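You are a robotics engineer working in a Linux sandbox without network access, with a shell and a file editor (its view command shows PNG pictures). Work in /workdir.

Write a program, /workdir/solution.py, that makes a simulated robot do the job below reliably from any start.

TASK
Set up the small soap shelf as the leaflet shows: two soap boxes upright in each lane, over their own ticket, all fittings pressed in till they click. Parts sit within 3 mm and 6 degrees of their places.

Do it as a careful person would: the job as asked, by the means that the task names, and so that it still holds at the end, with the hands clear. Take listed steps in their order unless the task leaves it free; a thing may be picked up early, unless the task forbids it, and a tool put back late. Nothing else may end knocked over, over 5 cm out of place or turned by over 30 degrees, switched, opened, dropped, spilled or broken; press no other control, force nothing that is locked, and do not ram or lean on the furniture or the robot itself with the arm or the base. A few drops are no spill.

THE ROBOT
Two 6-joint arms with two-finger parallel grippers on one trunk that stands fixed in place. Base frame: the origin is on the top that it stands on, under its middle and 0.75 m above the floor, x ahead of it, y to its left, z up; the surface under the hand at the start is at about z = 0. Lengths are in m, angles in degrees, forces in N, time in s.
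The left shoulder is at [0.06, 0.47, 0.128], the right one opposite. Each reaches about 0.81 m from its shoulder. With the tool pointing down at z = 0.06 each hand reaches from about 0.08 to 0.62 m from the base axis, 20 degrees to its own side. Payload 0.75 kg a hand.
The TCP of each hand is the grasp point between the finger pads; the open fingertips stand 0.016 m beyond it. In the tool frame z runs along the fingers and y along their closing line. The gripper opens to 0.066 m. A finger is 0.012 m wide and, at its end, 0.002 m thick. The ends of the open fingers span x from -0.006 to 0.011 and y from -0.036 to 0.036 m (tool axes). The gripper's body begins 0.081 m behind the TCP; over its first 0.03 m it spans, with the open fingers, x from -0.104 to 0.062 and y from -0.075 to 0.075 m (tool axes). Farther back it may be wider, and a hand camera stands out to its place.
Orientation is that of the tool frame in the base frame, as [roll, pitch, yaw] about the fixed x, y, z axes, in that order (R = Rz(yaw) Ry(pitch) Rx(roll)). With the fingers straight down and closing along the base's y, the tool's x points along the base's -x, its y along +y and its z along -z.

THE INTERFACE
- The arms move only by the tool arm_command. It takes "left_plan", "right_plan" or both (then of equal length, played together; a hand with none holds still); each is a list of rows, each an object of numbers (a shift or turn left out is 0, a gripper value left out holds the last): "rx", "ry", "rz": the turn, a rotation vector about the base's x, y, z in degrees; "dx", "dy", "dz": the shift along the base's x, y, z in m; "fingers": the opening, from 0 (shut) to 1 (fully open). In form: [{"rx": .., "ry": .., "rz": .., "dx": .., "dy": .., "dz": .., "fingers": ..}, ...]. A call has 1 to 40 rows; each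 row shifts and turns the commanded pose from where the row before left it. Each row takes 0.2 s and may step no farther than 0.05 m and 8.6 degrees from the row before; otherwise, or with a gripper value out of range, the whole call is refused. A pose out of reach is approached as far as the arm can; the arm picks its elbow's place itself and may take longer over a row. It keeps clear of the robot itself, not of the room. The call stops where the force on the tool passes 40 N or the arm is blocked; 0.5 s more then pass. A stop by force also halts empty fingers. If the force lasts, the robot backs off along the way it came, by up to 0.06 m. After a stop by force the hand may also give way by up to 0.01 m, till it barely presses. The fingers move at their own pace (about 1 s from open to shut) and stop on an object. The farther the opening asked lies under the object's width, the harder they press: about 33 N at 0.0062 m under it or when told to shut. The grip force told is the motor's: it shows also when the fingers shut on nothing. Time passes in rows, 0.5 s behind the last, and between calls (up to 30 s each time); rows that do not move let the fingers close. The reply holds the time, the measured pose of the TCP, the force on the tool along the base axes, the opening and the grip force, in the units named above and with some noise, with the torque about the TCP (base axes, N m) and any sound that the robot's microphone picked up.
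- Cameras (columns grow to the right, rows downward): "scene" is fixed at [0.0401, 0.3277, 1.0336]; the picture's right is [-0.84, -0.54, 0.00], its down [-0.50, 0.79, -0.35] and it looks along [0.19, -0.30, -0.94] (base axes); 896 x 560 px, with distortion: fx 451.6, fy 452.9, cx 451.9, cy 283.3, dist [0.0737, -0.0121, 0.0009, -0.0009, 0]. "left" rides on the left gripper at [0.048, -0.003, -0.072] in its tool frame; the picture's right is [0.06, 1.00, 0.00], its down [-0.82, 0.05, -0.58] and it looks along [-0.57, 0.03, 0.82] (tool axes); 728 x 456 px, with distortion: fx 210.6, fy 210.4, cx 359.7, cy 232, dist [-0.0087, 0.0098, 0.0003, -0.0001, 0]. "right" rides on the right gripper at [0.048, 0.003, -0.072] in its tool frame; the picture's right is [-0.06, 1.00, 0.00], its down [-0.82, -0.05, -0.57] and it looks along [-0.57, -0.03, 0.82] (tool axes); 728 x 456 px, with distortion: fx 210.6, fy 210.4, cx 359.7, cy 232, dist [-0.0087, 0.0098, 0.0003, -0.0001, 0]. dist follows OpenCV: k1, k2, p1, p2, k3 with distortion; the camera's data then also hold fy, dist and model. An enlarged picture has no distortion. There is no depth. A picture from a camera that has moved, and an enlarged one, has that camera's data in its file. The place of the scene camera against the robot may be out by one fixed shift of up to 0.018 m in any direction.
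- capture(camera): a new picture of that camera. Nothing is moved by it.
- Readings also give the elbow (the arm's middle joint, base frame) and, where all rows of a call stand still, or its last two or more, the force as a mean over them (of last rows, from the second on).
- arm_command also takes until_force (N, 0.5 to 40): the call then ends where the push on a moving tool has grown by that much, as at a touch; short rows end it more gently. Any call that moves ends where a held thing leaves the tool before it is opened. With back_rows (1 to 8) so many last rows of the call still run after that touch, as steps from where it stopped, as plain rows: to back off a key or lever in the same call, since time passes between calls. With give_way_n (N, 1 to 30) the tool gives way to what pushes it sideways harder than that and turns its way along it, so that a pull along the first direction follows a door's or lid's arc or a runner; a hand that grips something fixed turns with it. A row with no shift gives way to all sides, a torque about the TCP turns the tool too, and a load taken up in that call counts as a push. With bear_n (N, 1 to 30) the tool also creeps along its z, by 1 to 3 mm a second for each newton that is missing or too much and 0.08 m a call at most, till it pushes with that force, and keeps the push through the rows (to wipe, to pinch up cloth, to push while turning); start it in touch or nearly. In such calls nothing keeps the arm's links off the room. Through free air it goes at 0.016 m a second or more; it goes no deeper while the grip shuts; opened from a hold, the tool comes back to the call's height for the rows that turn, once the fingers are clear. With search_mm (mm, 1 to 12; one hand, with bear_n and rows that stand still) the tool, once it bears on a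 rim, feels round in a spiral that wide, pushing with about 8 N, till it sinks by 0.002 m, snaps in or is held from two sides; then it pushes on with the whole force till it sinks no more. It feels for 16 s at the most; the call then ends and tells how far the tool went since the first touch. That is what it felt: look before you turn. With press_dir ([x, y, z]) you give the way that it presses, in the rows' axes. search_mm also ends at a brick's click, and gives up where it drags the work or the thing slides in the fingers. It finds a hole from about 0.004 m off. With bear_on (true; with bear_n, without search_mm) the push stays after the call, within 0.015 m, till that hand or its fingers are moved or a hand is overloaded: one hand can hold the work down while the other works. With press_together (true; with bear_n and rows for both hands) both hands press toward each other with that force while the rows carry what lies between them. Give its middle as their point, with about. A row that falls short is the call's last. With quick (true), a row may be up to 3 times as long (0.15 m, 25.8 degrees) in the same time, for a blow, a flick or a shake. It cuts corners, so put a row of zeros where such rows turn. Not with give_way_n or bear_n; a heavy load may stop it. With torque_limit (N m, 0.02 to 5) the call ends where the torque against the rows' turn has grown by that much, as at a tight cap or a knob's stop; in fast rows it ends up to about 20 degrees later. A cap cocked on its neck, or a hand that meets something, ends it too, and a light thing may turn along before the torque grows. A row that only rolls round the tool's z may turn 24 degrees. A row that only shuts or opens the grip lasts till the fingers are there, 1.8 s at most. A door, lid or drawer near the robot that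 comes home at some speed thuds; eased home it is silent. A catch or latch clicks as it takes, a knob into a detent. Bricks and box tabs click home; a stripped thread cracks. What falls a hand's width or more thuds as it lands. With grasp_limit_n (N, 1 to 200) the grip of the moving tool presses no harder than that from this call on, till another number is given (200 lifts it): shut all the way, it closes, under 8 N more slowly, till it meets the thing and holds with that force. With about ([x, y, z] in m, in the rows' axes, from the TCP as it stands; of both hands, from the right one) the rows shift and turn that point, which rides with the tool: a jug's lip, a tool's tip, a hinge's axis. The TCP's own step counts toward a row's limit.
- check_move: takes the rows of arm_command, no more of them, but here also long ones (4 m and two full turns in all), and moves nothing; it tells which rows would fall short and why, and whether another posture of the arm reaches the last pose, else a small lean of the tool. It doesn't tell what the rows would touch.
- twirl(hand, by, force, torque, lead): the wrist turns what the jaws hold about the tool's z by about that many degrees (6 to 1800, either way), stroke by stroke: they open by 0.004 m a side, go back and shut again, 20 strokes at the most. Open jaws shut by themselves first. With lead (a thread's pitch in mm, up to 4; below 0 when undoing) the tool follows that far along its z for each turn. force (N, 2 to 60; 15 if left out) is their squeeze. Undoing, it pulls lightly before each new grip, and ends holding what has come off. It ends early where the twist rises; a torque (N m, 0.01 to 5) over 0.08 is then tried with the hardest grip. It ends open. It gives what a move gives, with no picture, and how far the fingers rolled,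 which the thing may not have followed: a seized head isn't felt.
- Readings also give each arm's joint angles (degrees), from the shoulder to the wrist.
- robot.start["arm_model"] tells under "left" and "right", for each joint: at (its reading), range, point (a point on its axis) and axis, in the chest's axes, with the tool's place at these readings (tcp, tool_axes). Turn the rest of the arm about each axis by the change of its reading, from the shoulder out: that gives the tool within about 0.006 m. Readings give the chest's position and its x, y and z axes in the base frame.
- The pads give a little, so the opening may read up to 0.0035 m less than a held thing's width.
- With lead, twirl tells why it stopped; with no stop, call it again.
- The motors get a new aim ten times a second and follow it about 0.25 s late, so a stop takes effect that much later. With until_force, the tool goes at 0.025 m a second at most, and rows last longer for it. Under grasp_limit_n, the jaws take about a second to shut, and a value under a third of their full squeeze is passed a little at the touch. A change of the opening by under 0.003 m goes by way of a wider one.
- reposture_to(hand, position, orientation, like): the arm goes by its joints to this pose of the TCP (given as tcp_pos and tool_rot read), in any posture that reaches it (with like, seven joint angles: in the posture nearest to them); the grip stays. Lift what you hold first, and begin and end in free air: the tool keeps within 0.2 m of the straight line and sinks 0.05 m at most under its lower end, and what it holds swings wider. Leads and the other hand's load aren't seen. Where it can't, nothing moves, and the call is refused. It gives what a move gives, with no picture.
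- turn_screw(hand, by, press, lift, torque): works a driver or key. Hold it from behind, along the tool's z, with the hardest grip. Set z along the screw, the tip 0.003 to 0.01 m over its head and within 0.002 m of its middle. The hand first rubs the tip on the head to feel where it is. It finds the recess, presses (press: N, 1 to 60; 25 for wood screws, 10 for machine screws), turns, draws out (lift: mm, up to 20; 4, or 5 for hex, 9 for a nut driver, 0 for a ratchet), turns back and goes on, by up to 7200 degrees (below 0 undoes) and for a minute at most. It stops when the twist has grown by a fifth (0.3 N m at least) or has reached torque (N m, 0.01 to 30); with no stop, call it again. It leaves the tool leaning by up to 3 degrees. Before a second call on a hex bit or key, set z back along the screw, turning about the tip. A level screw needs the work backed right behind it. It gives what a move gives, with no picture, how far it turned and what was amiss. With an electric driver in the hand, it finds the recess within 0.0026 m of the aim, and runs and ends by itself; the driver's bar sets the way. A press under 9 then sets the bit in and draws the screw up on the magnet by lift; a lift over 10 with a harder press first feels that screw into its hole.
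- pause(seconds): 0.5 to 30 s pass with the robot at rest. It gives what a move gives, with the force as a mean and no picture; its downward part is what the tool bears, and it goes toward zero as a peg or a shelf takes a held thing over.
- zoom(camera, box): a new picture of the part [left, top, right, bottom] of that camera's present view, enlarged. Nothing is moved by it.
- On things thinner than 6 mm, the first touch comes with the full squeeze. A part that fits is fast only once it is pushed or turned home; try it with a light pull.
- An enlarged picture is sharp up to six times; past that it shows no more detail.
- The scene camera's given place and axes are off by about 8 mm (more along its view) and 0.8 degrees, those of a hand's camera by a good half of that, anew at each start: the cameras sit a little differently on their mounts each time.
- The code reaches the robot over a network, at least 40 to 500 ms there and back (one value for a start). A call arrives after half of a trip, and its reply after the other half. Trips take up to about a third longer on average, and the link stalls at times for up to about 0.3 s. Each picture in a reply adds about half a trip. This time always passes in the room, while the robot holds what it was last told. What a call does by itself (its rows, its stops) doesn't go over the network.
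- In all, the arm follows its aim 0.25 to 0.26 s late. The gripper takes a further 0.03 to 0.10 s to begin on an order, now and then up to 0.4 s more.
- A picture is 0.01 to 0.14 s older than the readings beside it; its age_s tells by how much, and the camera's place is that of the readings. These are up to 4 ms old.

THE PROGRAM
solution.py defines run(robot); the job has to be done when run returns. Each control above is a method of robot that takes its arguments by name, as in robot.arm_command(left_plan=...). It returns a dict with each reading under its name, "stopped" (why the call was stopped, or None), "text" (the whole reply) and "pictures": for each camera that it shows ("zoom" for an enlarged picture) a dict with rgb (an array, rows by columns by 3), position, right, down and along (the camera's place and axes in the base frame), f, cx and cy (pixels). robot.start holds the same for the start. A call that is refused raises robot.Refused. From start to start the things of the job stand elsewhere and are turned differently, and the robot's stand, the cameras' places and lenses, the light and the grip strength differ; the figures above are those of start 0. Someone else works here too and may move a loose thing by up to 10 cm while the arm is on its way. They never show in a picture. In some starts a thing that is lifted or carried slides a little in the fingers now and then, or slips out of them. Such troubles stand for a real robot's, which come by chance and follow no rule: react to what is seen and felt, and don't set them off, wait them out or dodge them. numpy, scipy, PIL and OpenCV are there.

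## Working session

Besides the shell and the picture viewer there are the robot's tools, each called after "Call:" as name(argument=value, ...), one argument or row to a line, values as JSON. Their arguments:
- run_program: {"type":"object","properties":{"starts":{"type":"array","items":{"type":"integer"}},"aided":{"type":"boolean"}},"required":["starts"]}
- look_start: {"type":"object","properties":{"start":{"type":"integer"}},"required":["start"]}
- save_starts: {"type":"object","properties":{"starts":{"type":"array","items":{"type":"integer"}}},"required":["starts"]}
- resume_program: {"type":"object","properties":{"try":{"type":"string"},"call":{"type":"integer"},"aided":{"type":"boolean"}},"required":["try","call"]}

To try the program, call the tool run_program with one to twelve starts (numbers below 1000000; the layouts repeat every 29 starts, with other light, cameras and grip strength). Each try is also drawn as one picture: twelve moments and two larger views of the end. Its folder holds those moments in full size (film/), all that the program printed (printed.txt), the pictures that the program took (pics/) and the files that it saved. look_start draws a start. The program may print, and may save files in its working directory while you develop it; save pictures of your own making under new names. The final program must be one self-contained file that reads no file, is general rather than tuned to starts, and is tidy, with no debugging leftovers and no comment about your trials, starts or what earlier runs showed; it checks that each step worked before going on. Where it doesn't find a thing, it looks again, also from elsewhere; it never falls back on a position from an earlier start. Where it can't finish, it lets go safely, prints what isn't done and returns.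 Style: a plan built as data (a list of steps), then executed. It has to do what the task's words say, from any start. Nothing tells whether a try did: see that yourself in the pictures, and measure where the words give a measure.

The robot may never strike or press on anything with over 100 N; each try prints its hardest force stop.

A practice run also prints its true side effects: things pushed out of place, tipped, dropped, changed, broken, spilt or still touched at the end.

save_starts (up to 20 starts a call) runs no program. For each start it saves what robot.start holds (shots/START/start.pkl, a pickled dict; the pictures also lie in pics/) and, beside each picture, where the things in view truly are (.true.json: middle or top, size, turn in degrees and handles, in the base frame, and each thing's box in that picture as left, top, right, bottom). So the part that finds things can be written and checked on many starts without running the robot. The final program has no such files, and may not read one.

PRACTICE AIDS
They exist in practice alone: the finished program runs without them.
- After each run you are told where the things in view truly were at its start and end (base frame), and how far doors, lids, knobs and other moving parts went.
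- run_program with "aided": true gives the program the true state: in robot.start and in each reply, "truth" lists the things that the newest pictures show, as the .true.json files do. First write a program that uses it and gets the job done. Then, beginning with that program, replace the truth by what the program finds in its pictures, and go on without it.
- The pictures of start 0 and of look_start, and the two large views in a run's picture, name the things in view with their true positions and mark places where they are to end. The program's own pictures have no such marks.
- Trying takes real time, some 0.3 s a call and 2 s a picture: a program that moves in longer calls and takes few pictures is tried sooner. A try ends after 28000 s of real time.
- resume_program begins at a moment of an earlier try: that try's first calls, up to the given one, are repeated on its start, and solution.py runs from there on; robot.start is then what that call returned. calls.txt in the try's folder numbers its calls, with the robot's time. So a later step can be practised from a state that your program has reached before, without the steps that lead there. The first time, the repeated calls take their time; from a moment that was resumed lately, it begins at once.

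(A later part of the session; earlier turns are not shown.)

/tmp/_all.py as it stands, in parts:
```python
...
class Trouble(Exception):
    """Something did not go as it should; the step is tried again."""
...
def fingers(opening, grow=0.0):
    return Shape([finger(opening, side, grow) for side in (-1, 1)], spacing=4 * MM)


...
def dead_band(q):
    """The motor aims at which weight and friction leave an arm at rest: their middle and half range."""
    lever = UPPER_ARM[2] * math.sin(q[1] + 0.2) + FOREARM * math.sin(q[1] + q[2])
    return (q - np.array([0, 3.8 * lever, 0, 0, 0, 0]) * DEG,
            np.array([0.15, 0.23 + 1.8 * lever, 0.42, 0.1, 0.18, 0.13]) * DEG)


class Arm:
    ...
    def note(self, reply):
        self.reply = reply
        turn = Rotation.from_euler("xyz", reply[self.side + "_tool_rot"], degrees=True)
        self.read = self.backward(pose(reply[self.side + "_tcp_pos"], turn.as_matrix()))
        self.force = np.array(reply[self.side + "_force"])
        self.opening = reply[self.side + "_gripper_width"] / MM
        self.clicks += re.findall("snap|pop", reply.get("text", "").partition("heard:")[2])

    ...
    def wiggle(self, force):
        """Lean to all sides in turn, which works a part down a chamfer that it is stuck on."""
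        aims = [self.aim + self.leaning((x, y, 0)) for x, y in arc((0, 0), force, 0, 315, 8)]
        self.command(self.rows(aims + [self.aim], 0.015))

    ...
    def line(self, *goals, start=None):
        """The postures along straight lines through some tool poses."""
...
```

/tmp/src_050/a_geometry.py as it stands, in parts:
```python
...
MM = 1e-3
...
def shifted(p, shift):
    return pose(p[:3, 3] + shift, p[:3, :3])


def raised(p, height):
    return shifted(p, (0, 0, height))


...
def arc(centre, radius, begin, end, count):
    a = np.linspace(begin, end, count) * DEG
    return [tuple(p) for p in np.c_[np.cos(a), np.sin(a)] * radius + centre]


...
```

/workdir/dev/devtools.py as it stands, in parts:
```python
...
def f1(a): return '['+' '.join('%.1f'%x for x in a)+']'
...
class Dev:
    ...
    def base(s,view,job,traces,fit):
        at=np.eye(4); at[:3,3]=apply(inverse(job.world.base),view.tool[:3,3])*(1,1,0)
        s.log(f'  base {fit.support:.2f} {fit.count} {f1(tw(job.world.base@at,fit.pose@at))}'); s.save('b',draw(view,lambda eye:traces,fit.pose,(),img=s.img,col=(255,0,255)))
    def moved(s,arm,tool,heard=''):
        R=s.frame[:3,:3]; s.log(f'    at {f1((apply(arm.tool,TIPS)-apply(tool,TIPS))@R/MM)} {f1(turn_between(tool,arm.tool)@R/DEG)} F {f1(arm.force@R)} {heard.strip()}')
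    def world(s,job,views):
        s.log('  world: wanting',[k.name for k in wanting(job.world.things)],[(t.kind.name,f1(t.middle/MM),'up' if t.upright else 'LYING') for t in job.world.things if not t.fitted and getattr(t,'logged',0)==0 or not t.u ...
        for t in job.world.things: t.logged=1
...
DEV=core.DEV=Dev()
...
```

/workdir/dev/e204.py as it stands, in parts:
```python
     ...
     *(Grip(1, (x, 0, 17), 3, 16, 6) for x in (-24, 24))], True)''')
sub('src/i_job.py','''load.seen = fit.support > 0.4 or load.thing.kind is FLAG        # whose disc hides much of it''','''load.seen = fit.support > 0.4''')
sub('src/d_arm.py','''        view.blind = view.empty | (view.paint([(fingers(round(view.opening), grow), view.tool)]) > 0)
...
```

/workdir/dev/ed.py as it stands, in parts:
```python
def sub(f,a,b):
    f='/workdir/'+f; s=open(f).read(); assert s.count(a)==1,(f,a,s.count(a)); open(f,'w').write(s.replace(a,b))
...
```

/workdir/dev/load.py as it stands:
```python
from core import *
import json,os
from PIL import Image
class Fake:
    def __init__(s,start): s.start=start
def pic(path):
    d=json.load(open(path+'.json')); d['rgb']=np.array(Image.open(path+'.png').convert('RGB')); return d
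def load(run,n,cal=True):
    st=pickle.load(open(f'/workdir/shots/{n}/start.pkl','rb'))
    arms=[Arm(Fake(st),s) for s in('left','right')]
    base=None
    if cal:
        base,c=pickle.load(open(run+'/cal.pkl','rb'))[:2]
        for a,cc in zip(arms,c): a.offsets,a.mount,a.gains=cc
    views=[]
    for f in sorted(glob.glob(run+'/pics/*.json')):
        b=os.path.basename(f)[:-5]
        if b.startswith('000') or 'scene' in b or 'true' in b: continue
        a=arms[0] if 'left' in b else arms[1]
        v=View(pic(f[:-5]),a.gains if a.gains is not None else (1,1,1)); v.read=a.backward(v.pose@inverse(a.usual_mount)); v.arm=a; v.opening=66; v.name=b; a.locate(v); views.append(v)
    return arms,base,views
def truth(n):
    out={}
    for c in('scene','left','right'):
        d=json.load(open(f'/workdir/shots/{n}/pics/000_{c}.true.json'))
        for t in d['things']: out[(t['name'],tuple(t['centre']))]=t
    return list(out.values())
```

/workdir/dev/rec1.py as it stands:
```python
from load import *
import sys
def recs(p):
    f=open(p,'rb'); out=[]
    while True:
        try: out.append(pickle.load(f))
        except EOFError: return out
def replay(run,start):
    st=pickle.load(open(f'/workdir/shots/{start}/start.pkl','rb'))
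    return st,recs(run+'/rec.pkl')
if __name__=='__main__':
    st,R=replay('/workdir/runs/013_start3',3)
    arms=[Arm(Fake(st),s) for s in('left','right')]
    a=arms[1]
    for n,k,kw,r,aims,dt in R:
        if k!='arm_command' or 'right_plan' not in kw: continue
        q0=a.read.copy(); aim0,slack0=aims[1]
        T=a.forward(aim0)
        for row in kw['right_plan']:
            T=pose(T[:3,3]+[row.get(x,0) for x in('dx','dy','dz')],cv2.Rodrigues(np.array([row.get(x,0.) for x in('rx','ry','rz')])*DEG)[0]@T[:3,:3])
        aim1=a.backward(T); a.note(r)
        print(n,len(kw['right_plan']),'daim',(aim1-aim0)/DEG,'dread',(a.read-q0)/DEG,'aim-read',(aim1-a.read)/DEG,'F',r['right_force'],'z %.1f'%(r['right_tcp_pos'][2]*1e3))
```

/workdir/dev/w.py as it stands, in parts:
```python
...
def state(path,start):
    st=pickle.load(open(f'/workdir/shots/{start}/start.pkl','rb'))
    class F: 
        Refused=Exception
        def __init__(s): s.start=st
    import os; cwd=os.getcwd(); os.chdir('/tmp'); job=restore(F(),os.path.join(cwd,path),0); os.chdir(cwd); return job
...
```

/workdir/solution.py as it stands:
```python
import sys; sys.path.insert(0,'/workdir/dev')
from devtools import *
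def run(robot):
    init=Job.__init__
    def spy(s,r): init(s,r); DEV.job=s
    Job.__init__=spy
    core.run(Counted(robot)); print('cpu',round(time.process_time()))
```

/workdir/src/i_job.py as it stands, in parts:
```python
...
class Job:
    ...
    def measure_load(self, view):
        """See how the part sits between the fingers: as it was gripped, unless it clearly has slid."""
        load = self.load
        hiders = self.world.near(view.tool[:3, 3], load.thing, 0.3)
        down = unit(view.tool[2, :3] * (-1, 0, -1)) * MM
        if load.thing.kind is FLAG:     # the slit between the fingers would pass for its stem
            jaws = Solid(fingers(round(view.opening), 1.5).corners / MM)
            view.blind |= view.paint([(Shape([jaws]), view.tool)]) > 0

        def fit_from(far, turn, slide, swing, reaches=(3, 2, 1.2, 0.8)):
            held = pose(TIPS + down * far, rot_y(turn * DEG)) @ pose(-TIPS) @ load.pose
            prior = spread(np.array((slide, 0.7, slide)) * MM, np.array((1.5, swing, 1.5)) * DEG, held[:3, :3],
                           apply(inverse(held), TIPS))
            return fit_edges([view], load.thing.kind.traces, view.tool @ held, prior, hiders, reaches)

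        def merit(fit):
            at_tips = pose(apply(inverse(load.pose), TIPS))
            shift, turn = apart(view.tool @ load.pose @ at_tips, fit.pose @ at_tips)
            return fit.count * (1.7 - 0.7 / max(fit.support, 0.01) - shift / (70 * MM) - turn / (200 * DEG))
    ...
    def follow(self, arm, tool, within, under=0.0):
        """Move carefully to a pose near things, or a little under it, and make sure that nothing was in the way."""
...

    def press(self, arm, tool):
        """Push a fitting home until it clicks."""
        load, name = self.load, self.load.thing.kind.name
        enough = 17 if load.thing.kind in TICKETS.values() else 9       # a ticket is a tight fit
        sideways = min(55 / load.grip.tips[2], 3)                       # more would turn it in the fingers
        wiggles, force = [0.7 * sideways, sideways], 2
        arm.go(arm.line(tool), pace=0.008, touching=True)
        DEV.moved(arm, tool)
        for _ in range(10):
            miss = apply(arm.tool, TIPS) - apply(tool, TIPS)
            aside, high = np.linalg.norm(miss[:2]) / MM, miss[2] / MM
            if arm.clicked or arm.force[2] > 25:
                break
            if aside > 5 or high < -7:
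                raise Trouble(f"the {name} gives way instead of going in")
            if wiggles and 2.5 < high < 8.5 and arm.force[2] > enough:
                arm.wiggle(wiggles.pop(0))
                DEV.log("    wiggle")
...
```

```bash
cd /workdir/dev; cat t116.py; for k in flag stop divider fence ticket; do echo == $k; python3 t116.py $k | tail -12; done; cat mkres.sh; cat devtools.py
```

```text
import glob,re,sys
import numpy as np
pat=sys.argv[1]
for run in sorted(glob.glob('../runs/0[45][13579]_*')):
    try: T=open(run+'/log.txt').read()
    except: continue
    for blk in T.split('\n#'):
        L=blk.split('\n')
        if not re.search(pat,L[0]) or 'final' not in L[0]: continue
        g=[l for l in L if 'gripped' in l]; b=[i for i,l in enumerate(L) if l.startswith('  base')]
        if not g or not b: continue
        seg=L[b[0]+1:]; e=[i for i,l in enumerate(seg) if 'TROUBLE' in l or 'released' in l]; seg=seg[:e[0]+1] if e else seg
        ats=[(np.array(l.split('[')[1].split(']')[0].split(),float),float(l.split('F [')[1].split(']')[0].split()[2])) for l in seg if l.startswith('    at')]
        first=[a for a in ats if a[1]>5.5][:1]
        print(run[8:].replace('start',''),L[0].split('base ')[1].split()[0][0],L[0].split('tips')[1],'F',g[0].split()[-1],L[b[0]-1].split('open')[0][6:],'| first',first[0] if first else '','w',sum('wiggle' in l for l in seg),'|',(ats[-1][0] if 'released' in seg[-1] else 'TROUBLE '+seg[-1].split(': ')[1][:30]))
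== flag
049_25 r  (0, 0, 24) slant 15/15 F 32.5  0.90 87 [-0.3 -0.4 0.2 0.3 0.2 -1.4]  | first (array([-0.2,  0.2,  3.5]), 11.3) w 1 | [ 0.3  0.7 -1.4]
049_27 r  (0, 0, 24) slant 20/20 F 32.3  0.75 90 [-0.5 0.3 -0.1 0.0 0.5 0.3]  | first (array([-0.7,  1.1,  6. ]), 14.7) w 1 | [-0.1  1.4 -0.1]
049_28 r  (0, 0, 24) slant 15/15 F 28.7  0.56 45 [1.4 -0.0 -0.7 -0.7 -1.3 -0.2]  | first (array([ 0.5, -0.6,  0.4]), 6.7) w 0 | [ 0.7 -0.5  0.5]
051_49 l  (0, 0, 24) slant 10/10 F 33.3  0.50 40 [1.4 0.4 -0.6 0.2 -1.2 0.2]  | first (array([1.4, 0.9, 1.3]), 11.1) w 0 | [0.9 1.8 1.4]
051_50 r  (0, 0, 24) slant 15/15 F 29.8  0.87 40 [-0.0 -0.5 -0.2 -0.5 0.0 -0.5]  | first (array([-0. ,  1. , -0.5]), 6.6) w 0 | [ 0.2  0.9 -0.2]
051_51 r  (0, 0, 24) slant 15/15 F 32.6  0.57 51 [0.3 -0.0 -0.2 -0.9 -0.2 -0.9]  | first (array([ 0.2,  1. , -0.5]), 12.4) w 0 | [ 0.1  1.  -0.4]
051_53 r  (0, 0, 24) slant 10/10 F 21.9  0.95 40 [-0.4 0.4 -0.4 0.3 0.4 -0.1]  | first (array([-0.6,  0.8, -0.1]), 12.2) w 0 | [-0.3  1.3  0.1]
051_54 r  (0, 0, 24) slant 10/10 F 33.0  0.67 53 [-0.7 0.1 -0.0 0.5 0.6 -0.5]  | first (array([-0.3,  0. ,  3.4]), 12.2) w 1 | [ 0.5 -0.5 -1.9]
051_55 r  (0, 0, 24) slant 5/5 F 32.9  0.55 47 [-0.2 0.4 0.0 1.4 0.1 -0.6]  | first (array([0.3, 0.8, 4.8]), 17.1) w 1 | [1.5 1.3 0.1]
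051_56 r  (0, 0, 24) slant 5/5 F 32.9  0.68 46 [-0.2 0.2 -0.1 0.7 0.1 0.5]  | first (array([ 1.4,  0.4, -0.4]), 7.9) w 0 | [ 1.6  0.1 -1.1]
051_57 r  (0, 0, 24) slant 5/5 F 21.0  0.70 56 [0.7 -0.0 -0.2 -0.7 -0.6 -0.3]  | first (array([-0.2,  1.8,  7.8]), 19.1) w 2 | TROUBLE the flag has met the rim of it
051_57 r  (0, 0, 24) slant 20/20 F 20.9  0.74 83 [0.6 0.0 -0.2 -0.4 -0.6 -1.2]  | first (array([-2.1,  1.1,  7.3]), 15.1) w 2 | TROUBLE the flag gives way instead of 
== stop
051_54 l  (0, 7.5, 29) slant 5/5 F 33.1  0.87 55 [-0.5 0.1 0.1 0.0 0.4 -0.3]  | first (array([-0.1, -0.2, -0.7]), 5.7) w 0 | [-0.2 -0.3 -1. ]
051_54 l  (0, 7.5, 29) slant 0/0 F 33.5  0.98 92 [0.5 0.5 -0.0 -0.1 0.1 0.1]  | first (array([ 0.4, -0. , -0.9]), 9.5) w 0 | [ 0.4  0.4 -0.8]
051_54 l  (0, 9, 37) slant 5/5 F 32.9  0.80 44 [-0.1 -0.4 0.3 -0.2 -0.1 -0.5]  | first (array([ 0.2, -0.6, -1.5]), 9.2) w 0 | [-0.6 -0.5 -2.5]
051_55 l  (0, 7.5, 29) slant 0/0 F 33.1  0.94 88 [-0.1 -0.1 -0.8 -0.1 0.0 0.2]  | first  w 0 | [-0.7 -0.4 -0.6]
051_55 l  (0, 9, 37) slant 10/10 F 33.2  0.98 97 [-0.1 -0.3 -0.9 -0.2 -0.0 0.3]  | first (array([-0.3, -0.7, -0.6]), 12.5) w 0 | [ 0.9 -0.   1.9]
051_55 r  (0, 7.5, 29) slant 0/0 F 32.9  0.96 95 [-0.0 -0.6 -0.3 -0.1 -0.0 0.1]  | first (array([ 0.4,  0.3, -1.2]), 11.5) w 0 | [ 0.6  0.1 -1.2]
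051_56 l  (0, 7.5, 29) slant 10/10 F 33.4  0.93 113 [0.1 -0.7 0.1 -0.4 -0.5 0.2]  | first (array([ 1. , -0.4,  5.9]), 6.5) w 0 | [ 0.4 -0.3 -0.1]
051_56 l  (0, 9, 37) slant 10/10 F 33.6  0.97 97 [-0.1 -0.5 -1.1 -0.3 0.1 0.4]  | first  w 0 | [-0.3 -0.2  0.2]
051_56 r  (0, 7.5, 29) slant 0/0 F 33.8  0.89 84 [0.1 -0.1 -0.7 -0.1 -0.5 -0.4]  | first (array([-0.2,  0.7,  4.7]), 9.1) w 1 | [ 0.7  1.  -0. ]
051_57 l  (0, 7.5, 29) slant 0/0 F 21.2  0.91 75 [0.3 -0.3 -0.5 -0.2 -0.2 0.3]  | first (array([-0.1, -0.2,  0.5]), 7.5) w 0 | [-0.3 -0.3  0.6]
051_57 l  (0, 7.5, 29) slant 0/0 F 20.9  0.93 83 [0.2 -0.3 -0.9 0.1 -0.3 -0.2]  | first (array([-0.2, -0.3,  0.8]), 9.3) w 0 | [-0.1  0.3  0.7]
051_57 l  (0, 7.5, 29) slant 10/10 F 21.7  0.94 65 [-0.1 1.3 -0.9 1.0 0.1 0.2]  | first (array([ 0.1,  1. , -0.5]), 11.2) w 0 | [ 0.2  1.5 -0.5]
== divider
051_55 l  (0, 0, 18) slant 0/0 F 33.1  0.78 100 [0.3 0.3 -0.0 -0.2 -0.2 0.3]  | first (array([-0.4, -0.2, -0.6]), 9.4) w 0 | [-0.4 -0.1 -0.3]
051_55 l  (0, 0, 18) slant 20/20 F 32.7  0.92 111 [0.1 -0.2 -0.3 1.1 -0.0 0.1]  | first (array([-0.3, -0.9, -0.5]), 8.4) w 0 | [-0.3 -1.1 -0.3]
051_55 r  (0, 0, 18) slant 0/0 F 33.3  0.93 106 [0.2 0.6 -0.2 -0.2 -0.2 -0.1]  | first (array([ 0.9,  0.4, -0.9]), 6.6) w 0 | [ 0.9  0.4 -0.9]
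051_56 l  (0, 0, 18) slant 0/0 F 33.2  0.85 101 [0.1 0.5 0.0 0.3 -0.3 0.5]  | first  w 0 | [-0.3  0.1  0.7]
051_56 l  (0, 0, 18) slant 0/0 F 32.7  0.96 116 [-0.0 0.6 0.4 1.2 -0.0 0.2]  | first (array([0.2, 1. , 1.3]), 9.3) w 0 | [0.7 1.1 1.3]
051_56 l  (0, 0, 18) slant 5/5 F 33.0  0.74 89 [0.0 0.3 -0.0 -0.0 -0.1 0.4]  | first  w 0 | [-0.1  0.1 -0.2]
051_56 l  (0, 0, 18) slant 20/20 F 32.4  0.93 109 [0.1 -0.2 -0.1 0.3 -0.2 0.4]  | first (array([0.6, 0.7, 5.2]), 14.6) w 1 | [-0.6 -0.4  0.3]
051_56 r  (0, 0, 18) slant 5/5 F 33.2  0.96 96 [-0.0 -0.2 -0.1 -0.3 -0.1 -0.6]  | first (array([0.4, 1.1, 0.1]), 7.3) w 0 | [0.1 1.9 0.3]
051_57 l  (0, 0, 18) slant 0/0 F 21.0  0.92 99 [-0.2 0.3 0.1 -0.1 -0.0 -0.1]  | first (array([-0.3,  0.2,  0.1]), 12.4) w 0 | [-0.   0.5  0.2]
051_57 l  (0, 0, 18) slant 0/0 F 21.0  0.95 106 [-0.1 0.1 -0.0 0.5 -0.2 -0.1]  | first (array([0.8, 0.6, 5.2]), 15.9) w 1 | [-0.3 -0.3 -0. ]
051_57 l  (0, 0, 18) slant 0/0 F 20.7  0.98 110 [-0.0 -0.0 0.3 -0.1 -0.4 0.2]  | first (array([ 1.2, -0.2,  4.5]), 9.6) w 1 | [-0.4  0.2 -1.1]
051_57 l  (0, 0, 18) slant 5/5 F 21.3  0.93 105 [0.2 0.1 -0.0 0.9 0.1 -0.0]  | first (array([0.5, 0.3, 2.8]), 6.1) w 0 | [0.3 0.7 1.8]
== fence
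051_54 l  (0, 0, 11) slant 0/0 F 33.0  0.88 52 [-0.9 0.7 0.0 0.3 0.3 -0.0]  | first (array([ 1. , -0.4, -0.3]), 14.6) w 0 | [ 1.2 -0.2 -0.3]
051_54 l  (0, 0, 11) slant 5/5 F 32.7  0.93 56 [0.2 -0.7 -0.2 -0.1 0.3 -0.1]  | first (array([ 1. , -0.2, -1. ]), 6.5) w 0 | [ 1.  -0.2 -1.1]
051_54 l  (0, 0, 11) slant 0/0 F 33.1  0.71 40 [-0.5 0.6 0.2 0.0 0.2 0.4]  | first (array([ 0.3, -0.4, -2.9]), 13.3) w 0 | [ 0.3 -0.2 -3. ]
051_55 l  (0, 0, 11) slant 0/0 F 32.9  0.85 47 [0.1 -0.2 -0.2 -0.7 -0.4 0.2]  | first (array([1.7, 1.1, 8.8]), 19.3) w 0 | TROUBLE the front fence has met the ri
051_55 l  (0, 0, 11) slant 10/10 F 33.1  0.94 59 [0.1 -0.1 -0.4 -0.4 0.6 0.3]  | first (array([-0.9,  0.3, -0.5]), 10.5) w 0 | [-1.   0.4 -0.3]
051_55 l  (0, 0, 11) slant 15/15 F 33.5  0.90 45 [-0.5 -0.2 -0.1 0.2 -0.1 0.1]  | first (array([0.3, 0.5, 6.1]), 11.3) w 1 | [-0.8 -0.5  1.5]
051_56 l  (0, 0, 11) slant 0/0 F 33.5  0.86 51 [-0.6 0.4 -0.1 0.5 0.6 0.3]  | first (array([ 0.4, -0.4,  0.6]), 7.4) w 0 | [ 0.3 -0.4 -0.3]
051_56 l  (0, 0, 11) slant 0/0 F 33.0  0.76 41 [-0.1 0.4 -0.2 0.5 0.3 0.7]  | first (array([-0.7, -0.2,  0.4]), 14.0) w 0 | [-0.8 -0.5  1.3]
051_56 l  (0, 0, 11) slant 15/15 F 32.7  0.88 45 [0.2 0.2 -0.2 0.5 0.1 0.4]  | first (array([-0.1, -0.1,  0.9]), 8.4) w 0 | [0.5 0.9 4.5]
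051_57 l  (0, 0, 11) slant 0/0 F 21.2  0.78 46 [-0.3 -0.5 -0.3 -0.2 -0.1 -0.0]  | first (array([ 1.8, -0.7,  5.4]), 10.2) w 2 | [-0.7 -0.3 -0.2]
051_57 l  (0, 0, 11) slant 0/0 F 20.8  0.85 51 [-0.4 0.6 -0.2 0.3 0.7 0.8]  | first (array([-0. , -0.4,  3.9]), 13.1) w 0 | [-0.1  0.4  3.6]
051_57 l  (0, 0, 11) slant 0/0 F 20.7  0.78 46 [-1.2 0.5 0.1 0.5 0.7 0.3]  | first (array([ 0.1, -0.2,  1.7]), 9.4) w 0 | [ 0.1 -0.2  1.8]
== ticket
051_54 l  (0, 1, 12) slant 0/0 F 33.3  0.93 67 [-0.2 -0.6 -1.6 1.8 -0.1 -0.5]  | first (array([-0.2,  0.1,  2. ]), 9.1) w 0 | [ 0.  -0.3 -1.6]
051_54 l  (0, 1, 12) slant 15/15 F 32.9  1.00 47 [0.4 -0.2 -0.5 0.0 -0.2 -0.2]  | first (array([ 0. , -1.2,  3.6]), 10.8) w 0 | [ 1.1 -1.1  0.3]
051_54 l  (0, 1, 12) slant 10/10 F 32.8  0.79 59 [0.1 -2.0 -2.8 -0.5 0.0 0.3]  | first (array([ 0.6, -0.5,  2.9]), 6.3) w 0 | [ 1.2 -0.5 -1.6]
051_55 l  (0, 1, 12) slant 0/0 F 33.0  0.88 60 [0.2 -1.1 -1.8 0.3 -0.1 0.3]  | first (array([-0.4, -0.6,  3.7]), 9.2) w 0 | [-0.1 -0.6 -1.3]
051_55 r  (0, 1, 12) slant 0/0 F 32.8  1.00 46 [-0.0 0.1 -3.6 -0.0 0.0 0.0]  | first (array([-1. ,  0.7,  5.9]), 9.0) w 0 | [ 0.6  0.2 -0.4]
051_55 r  (0, 1, 12) slant 20/20 F 33.3  1.00 49 [0.3 -0.3 -0.4 -0.1 -0.2 -0.1]  | first (array([-0.3, -0.7,  5.9]), 17.8) w 0 | TROUBLE stopped in row 1 (right hand)
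051_56 l  (0, 1, 12) slant 10/10 F 33.2  1.00 72 [-0.1 -0.8 -1.9 -0.2 -0.0 0.0]  | first (array([-0.1, -0.2,  2.7]), 9.6) w 0 | [-0.9  0.9 -1.5]
051_56 r  (0, 1, 12) slant 10/10 F 33.0  0.98 46 [0.0 0.5 -1.2 0.1 0.1 -0.1]  | first (array([-0.7, -0.7,  4.9]), 13.3) w 0 | [ 0.   0.4 -1.3]
051_56 r  (0, 1, 12) slant 0/0 F 32.6  0.82 58 [0.1 -0.4 -0.8 -1.0 -0.4 -0.1]  | first (array([ 0.6, -0.8,  3.7]), 9.5) w 0 | [ 0.5 -0.9  0. ]
051_57 l  (0, 1, 12) slant 0/0 F 21.2  1.00 74 [-0.1 0.4 -4.4 1.6 0.2 -0.0]  | first (array([-0.4,  0.2,  4. ]), 11.1) w 0 | [-0.9  0.7  1.4]
051_57 r  (0, 1, 12) slant 0/0 F 21.0  0.98 45 [0.1 0.7 -3.9 0.0 -0.0 -0.0]  | first (array([ 0.8, -0.4,  4.9]), 7.5) w 0 | [ 1.5 -1.2 -0.2]
051_57 l  (0, 1, 12) slant 0/0 F 20.4  0.87 40 [0.0 -0.5 -2.5 -0.0 0.2 -0.7]  | first (array([-0.4, -0.5,  3.4]), 6.7) w 0 | [-0.1 -0.2 -1.8]
#!/bin/bash
# mkres.sh RUN CALL NSTEPS
cat > /workdir/solution.py <<X
import sys; sys.path.insert(0,'/workdir/dev')
from w import *
def run(robot):
    job=restore(robot,'/workdir/runs/$1/state$2.pkl',$2)
    for step in [s for s in PLAN if s not in job.done][:$3]: job.carry_out(step)
    job.let_go()
X
from load import *
import core,time
KIND={k.name:k for k in KINDS}
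def tw(a,b): return to_twist(inverse(a)@b)/[MM,MM,MM,DEG,DEG,DEG]
def f1(a): return '['+' '.join('%.1f'%x for x in a)+']'
def slant(T): return round(np.degrees(np.arccos(min(1,-T[2,2]))))
class Dev:
    job=None; n=0; f=None; frame=np.eye(4); truth=None; tbase=None
    def true(s,thing,p):
        if not s.truth: return ''
        T=s.truth['things'] if isinstance(s.truth,dict) else s.truth
        for t in T:
            if 'base' in t['name']: s.tbase=flat(*t['centre'][:2],t['yaw']*DEG)
        if s.tbase is None: return ''
        p=s.tbase@inverse(s.job.world.base)@p; m=apply(p,thing.kind.shape.middle)
        T=[t for t in T if thing.kind.name.split()[-1] in t['name']]
        if not T: return ' | no truth'
        t=min(T,key=lambda t:np.linalg.norm(m-t['centre']))
        if np.linalg.norm(m-t['centre'])>.04: return ' | far'
        return f" | true-mine {f1((t['centre']-m)@p[:3,:3]/MM)} yaw {((t['yaw']-yaw_of(p)/DEG+90)%(180 if thing.kind.two_faced else 360)-90):.1f} tilt {t['tilt']} vs {np.degrees(np.arccos(min(1,p[2,2]))):.1f}"
    def log(s,*a):
        if s.f is None: s.f=open('log.txt','w')
        print(*a,file=s.f,flush=True)
    def save(s,tag,img): cv2.imwrite(f'v{s.n:02d}{tag}.jpg',img[:,:,::-1])
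    def move(s,job,step,m):
        s.n+=1; s.job=job; s.frame=job.world.base
        s.log(f'#{s.n} call {s.calls()} t={m.arm.reply["t"]:.0f} {step} {m.arm.side} {"final" if m.step else "RELAY to "+f1(m.way[-1][:3,3]/MM)} from {f1(m.thing.middle/MM)} tips {m.hold.grip.tips} slant {slant(m.thing.pose@m.hold.tool)}/{slant(m.way[-1]@m.hold.tool)}')
        s.dump(job)
        for t in job.world.things: t.logged=1
    def calls(s): return getattr(s.job.arms[0].robot,'n','?')
    def dump(s,job):
        w=job.world
        pickle.dump(dict(base=w.base,arms=[(a.offsets,a.mount,a.gains,a.aim,a.mounts_told) for a in job.arms],things=[(t.kind.name,t.pose,t.fitted) for t in w.things],room=[x.corners for x in w.room.solids],clutter=w.clutter.astype('f4'),done=[PLAN.index(d) for d in job.done]),open(f'state{s.calls()}.pkl','wb'))
    def seen(s,view,job,thing,fit):
        s.log(f'  seen {fit.support:.2f} {fit.count} {f1(tw(thing.pose,fit.pose))}'+s.true(thing,fit.pose)); s.save('a',draw(view,thing.kind.traces,fit.pose,job.world.near(thing.middle,thing)))
    def held(s,view,load,fit):
        pickle.dump(dict(side=load.arm.side,kind=load.thing.kind.name,pose=load.pose,tool=view.tool,cam=view.pose,opening=view.opening,gains=load.arm.gains,truth=s.truth,base=s.job.world.base,grip=(load.grip.axis,load.grip.tips),rgb=cv2.imencode('.png',np.uint8(np.clip(view.raw*view.balance+.5,0,255)))[1],focal=view.focal,centre=view.centre,empty=np.packbits(view.empty)),open(f'held{s.calls()}.pkl','wb'))
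        s.log(f'  held {fit.support:.2f} {fit.count} {f1(tw(view.tool@load.pose,fit.pose))} open {load.arm.opening:.1f}'+s.true(load.thing,fit.pose)); s.img=draw(view,load.thing.kind.traces,fit.pose); s.save('b',s.img)
    def base(s,view,job,traces,fit):
        at=np.eye(4); at[:3,3]=apply(inverse(job.world.base),view.tool[:3,3])*(1,1,0)
        s.log(f'  base {fit.support:.2f} {fit.count} {f1(tw(job.world.base@at,fit.pose@at))}'); s.save('b',draw(view,lambda eye:traces,fit.pose,(),img=s.img,col=(255,0,255)))
    def moved(s,arm,tool,heard=''):
        R=s.frame[:3,:3]; s.log(f'    at {f1((apply(arm.tool,TIPS)-apply(tool,TIPS))@R/MM)} {f1(turn_between(tool,arm.tool)@R/DEG)} F {f1(arm.force@R)} {heard.strip()}')
    def world(s,job,views):
        s.log('  world: wanting',[k.name for k in wanting(job.world.things)],[(t.kind.name,f1(t.middle/MM),'up' if t.upright else 'LYING') for t in job.world.things if not t.fitted and getattr(t,'logged',0)==0 or not t.upright])
        for t in job.world.things: t.logged=1
    def trouble(s,job,t):
        s.log(f'  TROUBLE at call {s.calls()}: {t}; open {job.busy.opening:.1f} tips {f1(apply(job.busy.tool,TIPS)/MM)}')
        if getattr(s,'stop',0): raise SystemExit
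    def gripped(s,arm,grip): s.log(f'  gripped {arm.opening:.1f} of {grip.width} F {arm.reply[arm.side+"_grip_force"]}')
    def check(s,view,job,thing,seen):
        s.log(f'  check {seen:.2f}'+s.true(thing,thing.pose)); s.save('c',draw(view,thing.kind.traces,thing.pose,job.world.near(thing.middle,thing)))
DEV=core.DEV=Dev()
class Counted:
    def __init__(s,robot,n=0): s.r=robot; s.n=n; s.start=robot.start; s.Refused=robot.Refused; s.rec=open('rec.pkl','wb')
    def __getattr__(s,k):
        def call(**kw):
            s.n+=1; t0=time.time(); r=getattr(s.r,k)(**kw)
            pickle.dump((s.n,k,kw,{a:b for a,b in r.items() if a not in('pictures','text')},[(a.aim,) for a in DEV.job.arms] if DEV.job else 0,time.time()-t0),s.rec); s.rec.flush()
            if r.get('truth'): DEV.truth=r['truth']
            if 'heard' in r['text'] or r['stopped']: DEV.log('    >> call',s.n,k,(r['stopped'] or '')[:90],r['text'].partition('heard')[2].strip().split('\n')[0])
            return r
        return call
def restore(robot,path,n):
    d=pickle.load(open(path,'rb')); robot.start.setdefault('pictures',{})
    for side in('left','right'): robot.start['pictures'].setdefault(side,{'rgb':np.zeros((4,4,3),'u1')})
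    job=Job(Counted(robot,n)); w=job.world; w.base=d['base']
    for a,c in zip(job.arms,d['arms']):
        a.offsets,a.mount,a.gains=c[:3]; a.mounts_told=c[4] if len(c)>4 else [np.zeros(6)]*999
        if len(c)>3 and abs(c[3]-a.aim).max()<2*DEG: a.aim=c[3]
        elif n: print('aim differs',a.side,(c[3]-a.aim)/DEG)
    w.things=[Thing(KIND[k],p,f) for k,p,f in d['things']]; w.room=Shape([Solid(c/MM) for c in d['room']],12*MM); w.clutter=d['clutter']; job.focus=w.base[:3,3]; job.done=[PLAN[i] for i in d['done']]
    DEV.job=job
    return job
Dev.tumbled=lambda s,t,sc:sc>.62 and s.log('    tumbled',t.kind.name,f1(t.middle/MM),f1(t.pose[2,:3]),round(sc,2))
```

```bash
cd /workdir/dev; python3 - <<'EOF'
from ed import *
sub('src/i_job.py','''        arm.go(arm.line(tool), pace=0.008, touching=True)
        DEV.moved(arm, tool)
        for _ in range(10):
''','''        if load.thing.kind is FLAG:
            tool = self.feel_for_slot(arm, tool, wiggles)
        arm.go(arm.line(tool), pace=0.008, touching=True)
        DEV.moved(arm, tool)
        for _ in range(10):
''')
sub('src/i_job.py','''    def press(self, arm, tool):
''','''    def feel_for_slot(self, arm, tool, wiggles):
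        """Find the mouth of a slot with light touches: a hard one would tip a small foot in the fingers."""
        for x, y in [(0, 0)] + arc((0, 0), 2.5, 0, 270, 4):
            goal = shifted(tool, self.world.base[:3, :3] @ (x * MM, y * MM, 0))
            if x or y:
                self.follow(arm, raised(goal, 11 * MM), 1.3 * MM, 1.4 * MM)
            arm.go(arm.line(raised(goal, 3 * MM)), pace=0.008, touching=True)
            for force in wiggles + [0]:
                DEV.moved(arm, tool, 'feel')
                if arm.tool[2, 3] < tool[2, 3] + 4.5 * MM or arm.force[2] < 4:
                    return shifted(tool, (arm.tool - tool)[:3, 3] * (0.7, 0.7, 0))
                if force:
                    arm.wiggle(force)
        raise Trouble(f"the {self.load.thing.kind.name} has met the rim of its slot")

    def press(self, arm, tool):
''')
EOF
grep -n "def arc" -A5 ../src/a_geometry.py; ls ../runs/051_start57/state6*; ./mkres.sh 051_start57 621 1; cat ../solution.py
```

```text
148:def arc(centre, radius, begin, end, count):
149-    a = np.linspace(begin, end, count) * DEG
150-    return [tuple(p) for p in np.c_[np.cos(a), np.sin(a)] * radius + centre]
151-
152-
153-def both(half):
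../runs/051_start57/state602.pkl
../runs/051_start57/state621.pkl
../runs/051_start57/state693.pkl
import sys; sys.path.insert(0,'/workdir/dev')
from w import *
def run(robot):
    job=restore(robot,'/workdir/runs/051_start57/state621.pkl',621)
    for step in [s for s in PLAN if s not in job.done][:1]: job.carry_out(step)
    job.let_go()
```

Call:
resume_program(
  try="051_start57",
  call=621,
)

```text
start 57: the program ran to its end; ended at 1327 s after 111 calls; force stops 0; side effects: none; picture: runs/052_start57/film.png
truly, at the start (base frame, m): slotted shelf base middle [0.237, 0.068, 0.011], turned -58.0 degrees; lavender soap box middle [0.396, -0.235, 0.026], turned 107.0 degrees; lavender soap box middle [0.614, -0.314, 0.026], turned 9.0 degrees; olive soap box middle [0.535, -0.232, 0.026], turned -131.0 degrees; olive soap box middle [0.237, -0.208, 0.026], turned 72.0 degrees; orange soap box middle [0.323, -0.207, 0.026], turned -85.0 degrees; orange soap box middle [0.326, -0.337, 0.026], turned -81.0 degrees; lane divider middle [0.175, 0.366, 0.023], turned -34.0 degrees; lane divider middle [0.665, 0.528, 0.023], turned 15.0 degrees; lane divider middle [0.286, 0.502, 0.023], turned 164.0 degrees; lane divider middle [0.399, 0.287, 0.023], turned -98.0 degrees; front fence middle [0.573, 0.402, 0.014], turned 39.0 degrees; back stop middle [0.349, 0.387, 0.028], turned -47.0 degrees; lavender price ticket middle [0.439, 0.116, 0.016], turned 94.0 degrees; front fence middle [0.505, 0.558, 0.014], turned 67.0 degrees; back stop middle [0.382, 0.46, 0.028], turned 42.0 degrees
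truly, at the end (base frame, m): slotted shelf base middle [0.237, 0.068, 0.011], turned -58.0 degrees; lavender soap box middle [0.178, 0.131, 0.047], turned -59.0 degrees; lavender soap box middle [0.206, 0.146, 0.047], turned 122.0 degrees; olive soap box middle [0.25, 0.076, 0.047], turned -59.0 degrees; olive soap box middle [0.221, 0.06, 0.047], turned 121.0 degrees; orange soap box middle [0.293, 0.005, 0.047], turned 121.0 degrees; orange soap box middle [0.265, -0.011, 0.047], turned -58.0 degrees; lane divider middle [0.271, 0.04, 0.037], turned 122.0 degrees; lane divider middle [0.315, -0.032, 0.037], turned -59.0 degrees; lane divider middle [0.227, 0.111, 0.037], turned -58.0 degrees; lane divider middle [0.183, 0.183, 0.037], turned 122.0 degrees; front fence middle [0.163, 0.121, 0.028], turned -58.0 degrees; back stop middle [0.231, 0.163, 0.042], turned -58.0 degrees; lavender price ticket middle [0.138, 0.106, 0.031], turned -59.0 degrees; front fence middle [0.251, -0.022, 0.028], turned 122.0 degrees; back stop middle [0.319, 0.02, 0.042], turned -58.0 degrees
At the flag at 134.5, -64.7 mm on the base: the flag gives way instead of going in.
At the flag at 134.5, -64.7 mm on the base: the flag cannot be made out between the fingers.
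At the flag at 134.5, -64.7 mm on the base: the flag is not where it was.
```

```bash
cd /workdir/dev; cat ../runs/052_start57/log.txt; ls ../runs/052_start57/
```

```text
#1 call 621 t=1107 the flag at 134.5, -64.7 mm on the base right final from [479.3 -325.1 51.9] tips (0, 0, 24) slant 5/5
  seen 0.96 108 [1.6 -0.7 -0.0 -0.2 0.2 -0.4]
    at [1.4 2.9 0.5] [0.1 -0.3 -0.2] F [0.1 0.0 2.6] 
    at [-0.8 0.8 0.0] [-0.5 0.3 -0.3] F [0.5 0.8 1.6] 
    at [-0.5 0.7 0.8] [-0.1 0.2 0.3] F [-0.2 1.5 2.6] 
    at [1.3 0.0 1.0] [-0.1 -0.2 0.0] F [0.3 0.4 2.3] 
  gripped 5.0 of 6 F 20.7
  held 0.97 36 [0.5 0.0 -0.2 0.1 -0.5 0.1] open 5.0
  base 0.77 272 [-0.5 -0.7 -0.6 -0.3 0.0 0.0]
    at [1.2 0.4 2.3] [0.3 -0.3 0.1] F [-1.2 -0.0 2.7] 
    at [0.7 -0.3 -0.2] [-0.3 -0.0 -0.1] F [-0.1 -0.2 1.4] 
    at [-0.6 0.5 -0.1] [-0.1 0.2 -0.0] F [-0.9 1.7 2.6] 
    at [-0.8 1.1 7.5] [0.3 0.3 0.3] F [0.4 0.3 16.9] feel
    at [-3.0 0.6 7.0] [0.6 0.3 0.4] F [0.2 0.8 14.2] feel
    at [0.7 1.1 5.5] [0.6 -0.3 0.2] F [2.1 0.0 9.5] feel
    at [-2.2 0.2 -0.8] [-0.4 -0.5 0.4] F [1.6 -4.1 -0.9] 
    at [-0.0 -0.5 -0.9] [-0.4 -0.0 -0.2] F [-4.3 5.3 -0.3] 
    at [2.8 -0.1 5.1] [0.2 0.3 -0.0] F [-0.5 -0.2 3.1] feel
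    at [0.6 0.6 4.8] [0.4 0.3 -0.0] F [2.6 -0.6 12.5] 
    wiggle
    at [1.3 1.1 4.6] [0.7 0.0 0.0] F [2.4 0.8 13.0] 
    wiggle
    at [2.0 1.3 3.7] [0.7 0.0 0.0] F [2.1 0.5 11.7] 
    at [1.9 1.2 3.5] [0.7 0.1 -0.1] F [1.1 2.3 14.8] 
    at [3.4 1.0 2.5] [0.7 -0.2 -0.1] F [1.6 0.1 13.5] 
    at [5.2 0.6 1.4] [0.5 -0.3 -0.0] F [0.6 2.7 14.4] 
  TROUBLE at call 648: the flag gives way instead of going in; open 5.1 tips [253.7 -86.8 39.7]
  held 0.14 5 [-0.0 0.2 -0.0 0.1 0.0 0.1] open 5.0
  TROUBLE at call 652: the flag cannot be made out between the fingers; open 5.0 tips [250.8 -82.0 91.2]
  held 0.14 5 [-0.0 0.2 -0.0 0.1 0.0 0.0] open 5.0
    at [0.2 -4.0 0.1] [0.1 0.0 -0.1] F [0.5 -2.6 -0.1] 
    at [1.0 -0.1 1.0] [-0.0 -0.2 -0.1] F [-0.8 -5.3 -1.0] 
    at [-0.4 -1.9 0.1] [-0.0 0.2 -0.0] F [0.0 0.4 1.9] 
    at [0.3 -0.8 -0.8] [0.1 0.1 -0.2] F [-1.5 -0.5 6.0] 
    at [0.3 -0.8 -0.8] [0.1 -0.0 -0.2] F [0.1 -0.4 5.1] 
    at [0.4 -0.9 -0.8] [0.1 -0.0 -0.2] F [0.6 -2.1 6.8] 
    at [0.6 -0.8 -0.7] [0.1 -0.1 -0.2] F [0.4 -0.1 0.4] released
#2 call 663 t=1190 the flag at 134.5, -64.7 mm on the base right final from [420.0 -260.0 51.9] tips (0, 0, 24) slant 0/0
  seen 0.47 47 [0.4 -0.2 0.0 -0.1 -0.0 -0.7]
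  TROUBLE at call 665: the flag is not where it was; open 65.3 tips [420.5 -259.9 122.6]
  world: wanting [] [('flag', '[383.7 -281.4 17.1]', 'LYING')]
#3 call 675 t=1214 the flag at 134.5, -64.7 mm on the base right RELAY to [161.8 -228.2 9.9] from [383.7 -281.4 17.1] tips (0, 0, 36) slant 2/2
  seen 0.96 173 [-1.1 0.9 1.1 0.6 -0.4 0.4]
    at [-0.7 -0.2 0.6] [-0.3 -0.0 -0.1] F [0.2 0.5 2.3] 
    at [-0.1 0.4 0.4] [0.0 -0.1 -0.0] F [-0.3 0.8 2.6] 
    at [-0.8 -0.9 -1.1] [0.3 0.0 -0.0] F [-0.5 1.3 2.7] 
  gripped 5.0 of 6 F 20.9
  held 0.95 84 [-0.1 -0.2 0.2 -0.1 0.1 -0.5] open 5.0
    at [-0.2 -1.1 1.8] [-0.2 -0.2 -0.3] F [-0.1 0.2 1.9] 
    at [-0.2 0.1 -1.1] [-0.1 0.0 0.0] F [-0.4 1.5 3.8] 
    at [0.3 0.3 -0.4] [0.0 0.2 -0.2] F [0.3 0.3 8.5] 
    at [0.3 0.2 -0.6] [0.1 -0.0 -0.3] F [-1.0 4.8 12.0] 
    at [0.3 0.2 -0.6] [0.1 -0.0 -0.2] F [1.3 1.8 13.6] 
    at [-0.7 0.1 -0.7] [0.2 0.1 -0.3] F [-1.1 1.7 1.3] released
#4 call 692 t=1251 the flag at 134.5, -64.7 mm on the base right RELAY to [580.0 -340.0 0.0] from [187.5 -272.7 17.1] tips (0, 0, 24) slant 32/50
  seen 0.96 164 [-0.2 0.2 0.2 -0.5 -0.1 0.8]
    at [0.9 -1.8 0.8] [-0.1 0.0 0.2] F [0.3 0.1 3.1] 
    at [-0.2 -0.3 -0.8] [-0.0 0.3 0.2] F [0.6 1.5 2.6] 
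    at [-1.1 1.4 -0.6] [-0.2 -0.2 -0.3] F [0.7 -0.0 2.9] 
    at [-0.9 1.2 -0.7] [-0.2 -0.2 -0.2] F [-0.8 -2.2 -1.4] 
  gripped 5.0 of 6 F 20.8
  held 0.95 39 [-0.5 0.0 0.5 -0.0 0.2 0.0] open 5.0
    at [-1.1 -1.8 1.0] [0.0 0.3 -0.3] F [0.5 1.2 1.8] 
    at [-0.4 0.1 -0.2] [-0.0 0.2 0.1] F [-0.7 0.6 1.6] 
    at [1.3 -0.8 -1.3] [-0.1 -0.3 0.0] F [-0.9 -0.2 2.7] 
    at [0.8 -1.8 -2.5] [-0.0 0.1 -0.4] F [1.0 0.9 5.5] 
    at [0.7 -2.0 -2.8] [-0.0 0.2 -0.5] F [2.0 2.4 10.0] 
    at [0.7 -2.0 -2.7] [-0.0 0.2 -0.5] F [-0.2 1.5 8.4] 
    at [0.4 -2.3 -2.0] [0.0 0.0 -0.6] F [-0.1 0.5 -0.2] released
#5 call 711 t=1290 the flag at 134.5, -64.7 mm on the base right final from [580.0 -340.0 51.9] tips (0, 0, 24) slant 0/0
  seen 0.92 90 [0.0 2.8 -0.0 -0.2 0.3 -1.6]
    at [-1.1 -0.4 -0.8] [-0.2 -0.0 0.2] F [0.7 1.3 2.1] 
    at [0.5 -0.1 0.7] [-0.2 -0.0 0.2] F [0.5 1.3 1.5] 
    at [0.9 -0.3 -1.5] [0.0 -0.1 -0.1] F [-1.5 -2.0 0.8] 
  gripped 5.0 of 6 F 21.3
  held 0.97 31 [0.4 -0.0 -0.2 -0.1 -0.3 -0.2] open 5.0
  base 0.84 300 [0.3 -0.4 -0.6 -0.1 0.1 -0.1]
    at [0.8 0.8 -0.4] [0.2 0.1 -0.0] F [0.2 0.8 1.8] 
    at [0.4 0.2 0.1] [-0.1 -0.0 0.0] F [0.1 0.8 1.9] 
    at [0.0 -0.0 5.6] [0.1 0.2 0.1] F [-0.9 1.1 3.3] feel
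    at [-0.0 0.2 2.5] [0.1 0.2 0.1] F [-1.5 1.7 4.5] 
    >> call 726 arm_command  : snap
    at [-0.5 0.2 1.5] [0.2 0.2 -0.0] F [-1.4 4.2 4.9] 
    at [-0.5 0.2 1.5] [0.2 0.2 -0.0] F [-2.2 1.6 6.3] 
    at [-0.5 0.0 1.1] [0.2 0.2 0.1] F [-2.8 3.5 0.1] released
calls.txt
film
film.png
held633.pkl
held652.pkl
held655.pkl
held685.pkl
held703.pkl
held721.pkl
log.txt
pics
printed.txt
rec.pkl
solution.py
state621.pkl
state663.pkl
state675.pkl
state692.pkl
state711.pkl
v01a.jpg
v01b.jpg
v02a.jpg
v03a.jpg
v03b.jpg
v04a.jpg
v04b.jpg
v05a.jpg
v05b.jpg
```

```bash
cd /workdir/dev; cat > t122.py <<'EOF'
from w import *
def recs(run):
    f=open(run+'/rec.pkl','rb'); o=[]
    while 1:
        try: o.append(pickle.load(f))
        except EOFError: return o
if __name__=='__main__':
    run,a,b=sys.argv[1],int(sys.argv[2]),int(sys.argv[3]); R=recs(run)
    st=sorted(glob.glob(run+'/state*.pkl'))[0]; job=state(st,int(run.split('start')[1])%29)
    for i,(n,k,kw,r,aims,_) in enumerate(R):
        if a<=n<=b and k=='arm_command':
            side=list(kw)[0].split('_')[0]; arm=job.arms[side=='right']; arm.note(dict(r,text='')); rows=kw[side+'_plan']
            aim=R[i+1][4][side=='right'][0]; mid,half=dead_band(arm.read)
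            print(n,len(rows),'dz',f1([x.get('dz',0)/MM for x in rows][:9]),'z %.1f'%(arm.tool[2,3]/MM),'F',r[side+'_force'],'slack',f1((aim-mid)/half),'deg',np.round((aim-mid)/DEG,2),'q',f1(arm.read/DEG))
EOF
python3 t122.py ../runs/052_start57 634 648;python3 t122.py ../runs/052_start57 722 728
```

```text
634 5 dz [-8.1 -8.1 -8.4 -8.3 0.0] z 76.8 F [-0.6, 1.0, 2.7] slack [-1.2 1.1 1.1 3.0 -1.6 -1.4] deg [-0.17  1.09  0.46  0.3  -0.29 -0.19] q [61.9 17.6 95.5 7.6 62.5 -63.0]
635 3 dz [-0.7 -0.7 0.0] z 74.4 F [-0.2, 0.0, 1.4] slack [-0.5 1.0 1.1 0.5 -1.7 -0.8] deg [-0.08  0.95  0.47  0.05 -0.31 -0.11] q [61.7 18.0 95.5 8.2 62.6 -63.2]
636 3 dz [-4.4 -4.4 0.0] z 65.4 F [1.0, 1.6, 2.6] slack [1.2 1.0 1.1 -0.2 -1.0 -0.7] deg [ 0.18  0.95  0.47 -0.02 -0.17 -0.09] q [61.7 18.7 96.3 8.4 60.7 -63.4]
637 3 dz [-4.0 -4.0 0.0] z 62.0 F [0.5, -0.2, 16.9] slack [0.8 1.4 1.7 -2.3 -2.7 2.8] deg [ 0.13  1.39  0.71 -0.23 -0.48  0.36] q [61.8 18.8 96.8 8.4 59.7 -63.8]
638 9 dz [-0.0 0.8 0.4 -0.3 -0.8 -0.9 -0.4 0.3 0.8] z 61.5 F [0.8, 0.2, 14.2] slack [-1.6 1.4 1.4 -0.6 -0.4 0.1] deg [-0.24  1.39  0.61 -0.06 -0.07  0.02] q [62.1 18.8 96.9 8.2 59.3 -63.5]
639 11 dz [-0.0 0.0 1.1 0.6 -0.4 -1.2 -1.3 -0.5 0.5] z 60.0 F [1.1, -1.8, 9.5] slack [-0.3 1.4 0.9 5.5 -0.5 -1.9] deg [-0.04  1.36  0.38  0.55 -0.09 -0.25] q [61.9 18.8 97.1 7.6 59.3 -63.2]
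640 3 dz [6.1 6.1 0.0] z 64.7 F [-2.7, -3.5, -0.9] slack [-1.9 0.9 -0.9 2.0 1.5 -1.2] deg [-0.29  0.92 -0.36  0.2   0.27 -0.15] q [61.9 19.0 95.8 7.9 61.5 -63.4]
641 3 dz [5.7 5.7 0.0] z 64.7 F [2.4, 6.4, -0.3] slack [-0.8 -1.1 1.2 0.1 -1.8 -1.2] deg [-0.12 -1.08  0.5   0.01 -0.32 -0.16] q [61.5 18.6 96.6 8.4 61.0 -63.5]
642 5 dz [-5.7 -5.7 -5.7 -5.7 0.0] z 59.7 F [-0.4, 0.3, 3.1] slack [-0.5 1.4 0.4 -3.1 -0.2 0.5] deg [-0.07  1.41  0.18 -0.31 -0.03  0.07] q [61.4 18.6 97.7 8.5 59.2 -63.9]
643 3 dz [-1.0 -1.0 0.0] z 59.3 F [0.8, -2.6, 12.5] slack [2.0 1.7 0.3 -1.8 -1.5 2.0] deg [ 0.3   1.67  0.14 -0.18 -0.27  0.26] q [61.4 18.6 97.7 8.4 58.9 -63.8]
644 9 dz [0.0 0.8 0.4 -0.3 -0.8 -0.9 -0.4 0.3 0.8] z 59.2 F [1.9, -1.7, 13.0] slack [1.4 1.7 0.1 2.8 -0.5 0.2] deg [ 0.2   1.72  0.05  0.28 -0.1   0.03] q [61.5 18.5 97.8 7.9 58.8 -63.6]
645 11 dz [-0.0 0.0 1.1 0.5 -0.4 -1.2 -1.3 -0.5 0.5] z 58.3 F [1.5, -1.6, 11.7] slack [2.0 1.7 -0.2 2.6 0.3 1.3] deg [ 0.31  1.67 -0.07  0.26  0.05  0.17] q [61.4 18.6 97.9 7.9 58.6 -63.7]
646 2 dz [-1.6 -1.6] z 58.1 F [2.5, 0.2, 14.8] slack [1.2 1.9 0.4 -0.1 3.2 0.2] deg [ 0.18  1.88  0.18 -0.01  0.57  0.02] q [61.4 18.6 98.0 8.0 58.5 -63.7]
647 2 dz [-2.2 -2.2] z 57.0 F [0.9, -1.3, 13.5] slack [1.4 2.3 0.7 -0.5 3.9 -0.6] deg [ 0.2   2.24  0.28 -0.05  0.69 -0.08] q [61.4 18.6 98.2 7.7 58.4 -63.6]
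648 2 dz [-2.1 -2.1] z 56.0 F [2.6, 0.9, 14.4] slack [2.6 2.6 0.9 -3.8 4.0 1.1] deg [ 0.39  2.59  0.37 -0.38  0.72  0.15] q [61.2 18.6 98.4 7.8 58.5 -63.9]
722 5 dz [-8.0 -8.0 -7.9 -7.8 0.0] z 70.7 F [0.8, 0.2, 1.8] slack [1.4 1.0 0.8 -1.0 -0.0 1.1] deg [ 0.21  1.04  0.32 -0.1  -0.01  0.14] q [63.1 19.2 94.2 2.4 65.2 120.8]
723 3 dz [-4.4 -4.4 0.0] z 62.2 F [0.7, 0.3, 1.9] slack [1.2 1.0 1.1 -1.0 -1.3 1.2] deg [ 0.17  0.99  0.45 -0.1  -0.23  0.16] q [63.2 20.0 94.7 2.4 64.2 120.8]
724 3 dz [-4.0 -4.0 0.0] z 56.7 F [0.5, 1.4, 3.3] slack [0.9 1.3 1.0 -2.0 -1.8 2.1] deg [ 0.13  1.34  0.43 -0.2  -0.33  0.28] q [63.2 20.3 95.4 2.5 63.0 120.8]
725 3 dz [-1.5 -1.5 0.0] z 53.6 F [0.7, 2.2, 4.5] slack [1.0 1.3 1.1 -2.1 -1.9 2.4] deg [ 0.15  1.3   0.47 -0.21 -0.34  0.32] q [63.2 20.6 95.6 2.5 62.5 120.7]
726 1 dz [-2.1] z 52.6 F [2.9, 3.4, 4.9] slack [-0.2 1.4 1.2 -0.5 0.6 -0.2] deg [-0.03  1.42  0.5  -0.05  0.11 -0.02] q [63.2 20.6 95.7 2.4 62.2 120.9]
727 1 dz [1.0] z 52.6 F [0.2, 2.7, 6.3] slack [-0.2 1.2 1.4 -0.4 0.6 -0.2] deg [-0.03  1.23  0.59 -0.04  0.11 -0.02] q [63.2 20.6 95.7 2.4 62.2 120.9]
728 2 dz [12.2 0.0] z 52.2 F [1.6, 4.2, 0.1] slack [-0.0 -0.0 -0.2 -0.0 0.4 0.8] deg [-0.   -0.01 -0.06 -0.    0.07  0.1 ] q [63.3 20.6 95.8 2.4 62.2 120.8]
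```

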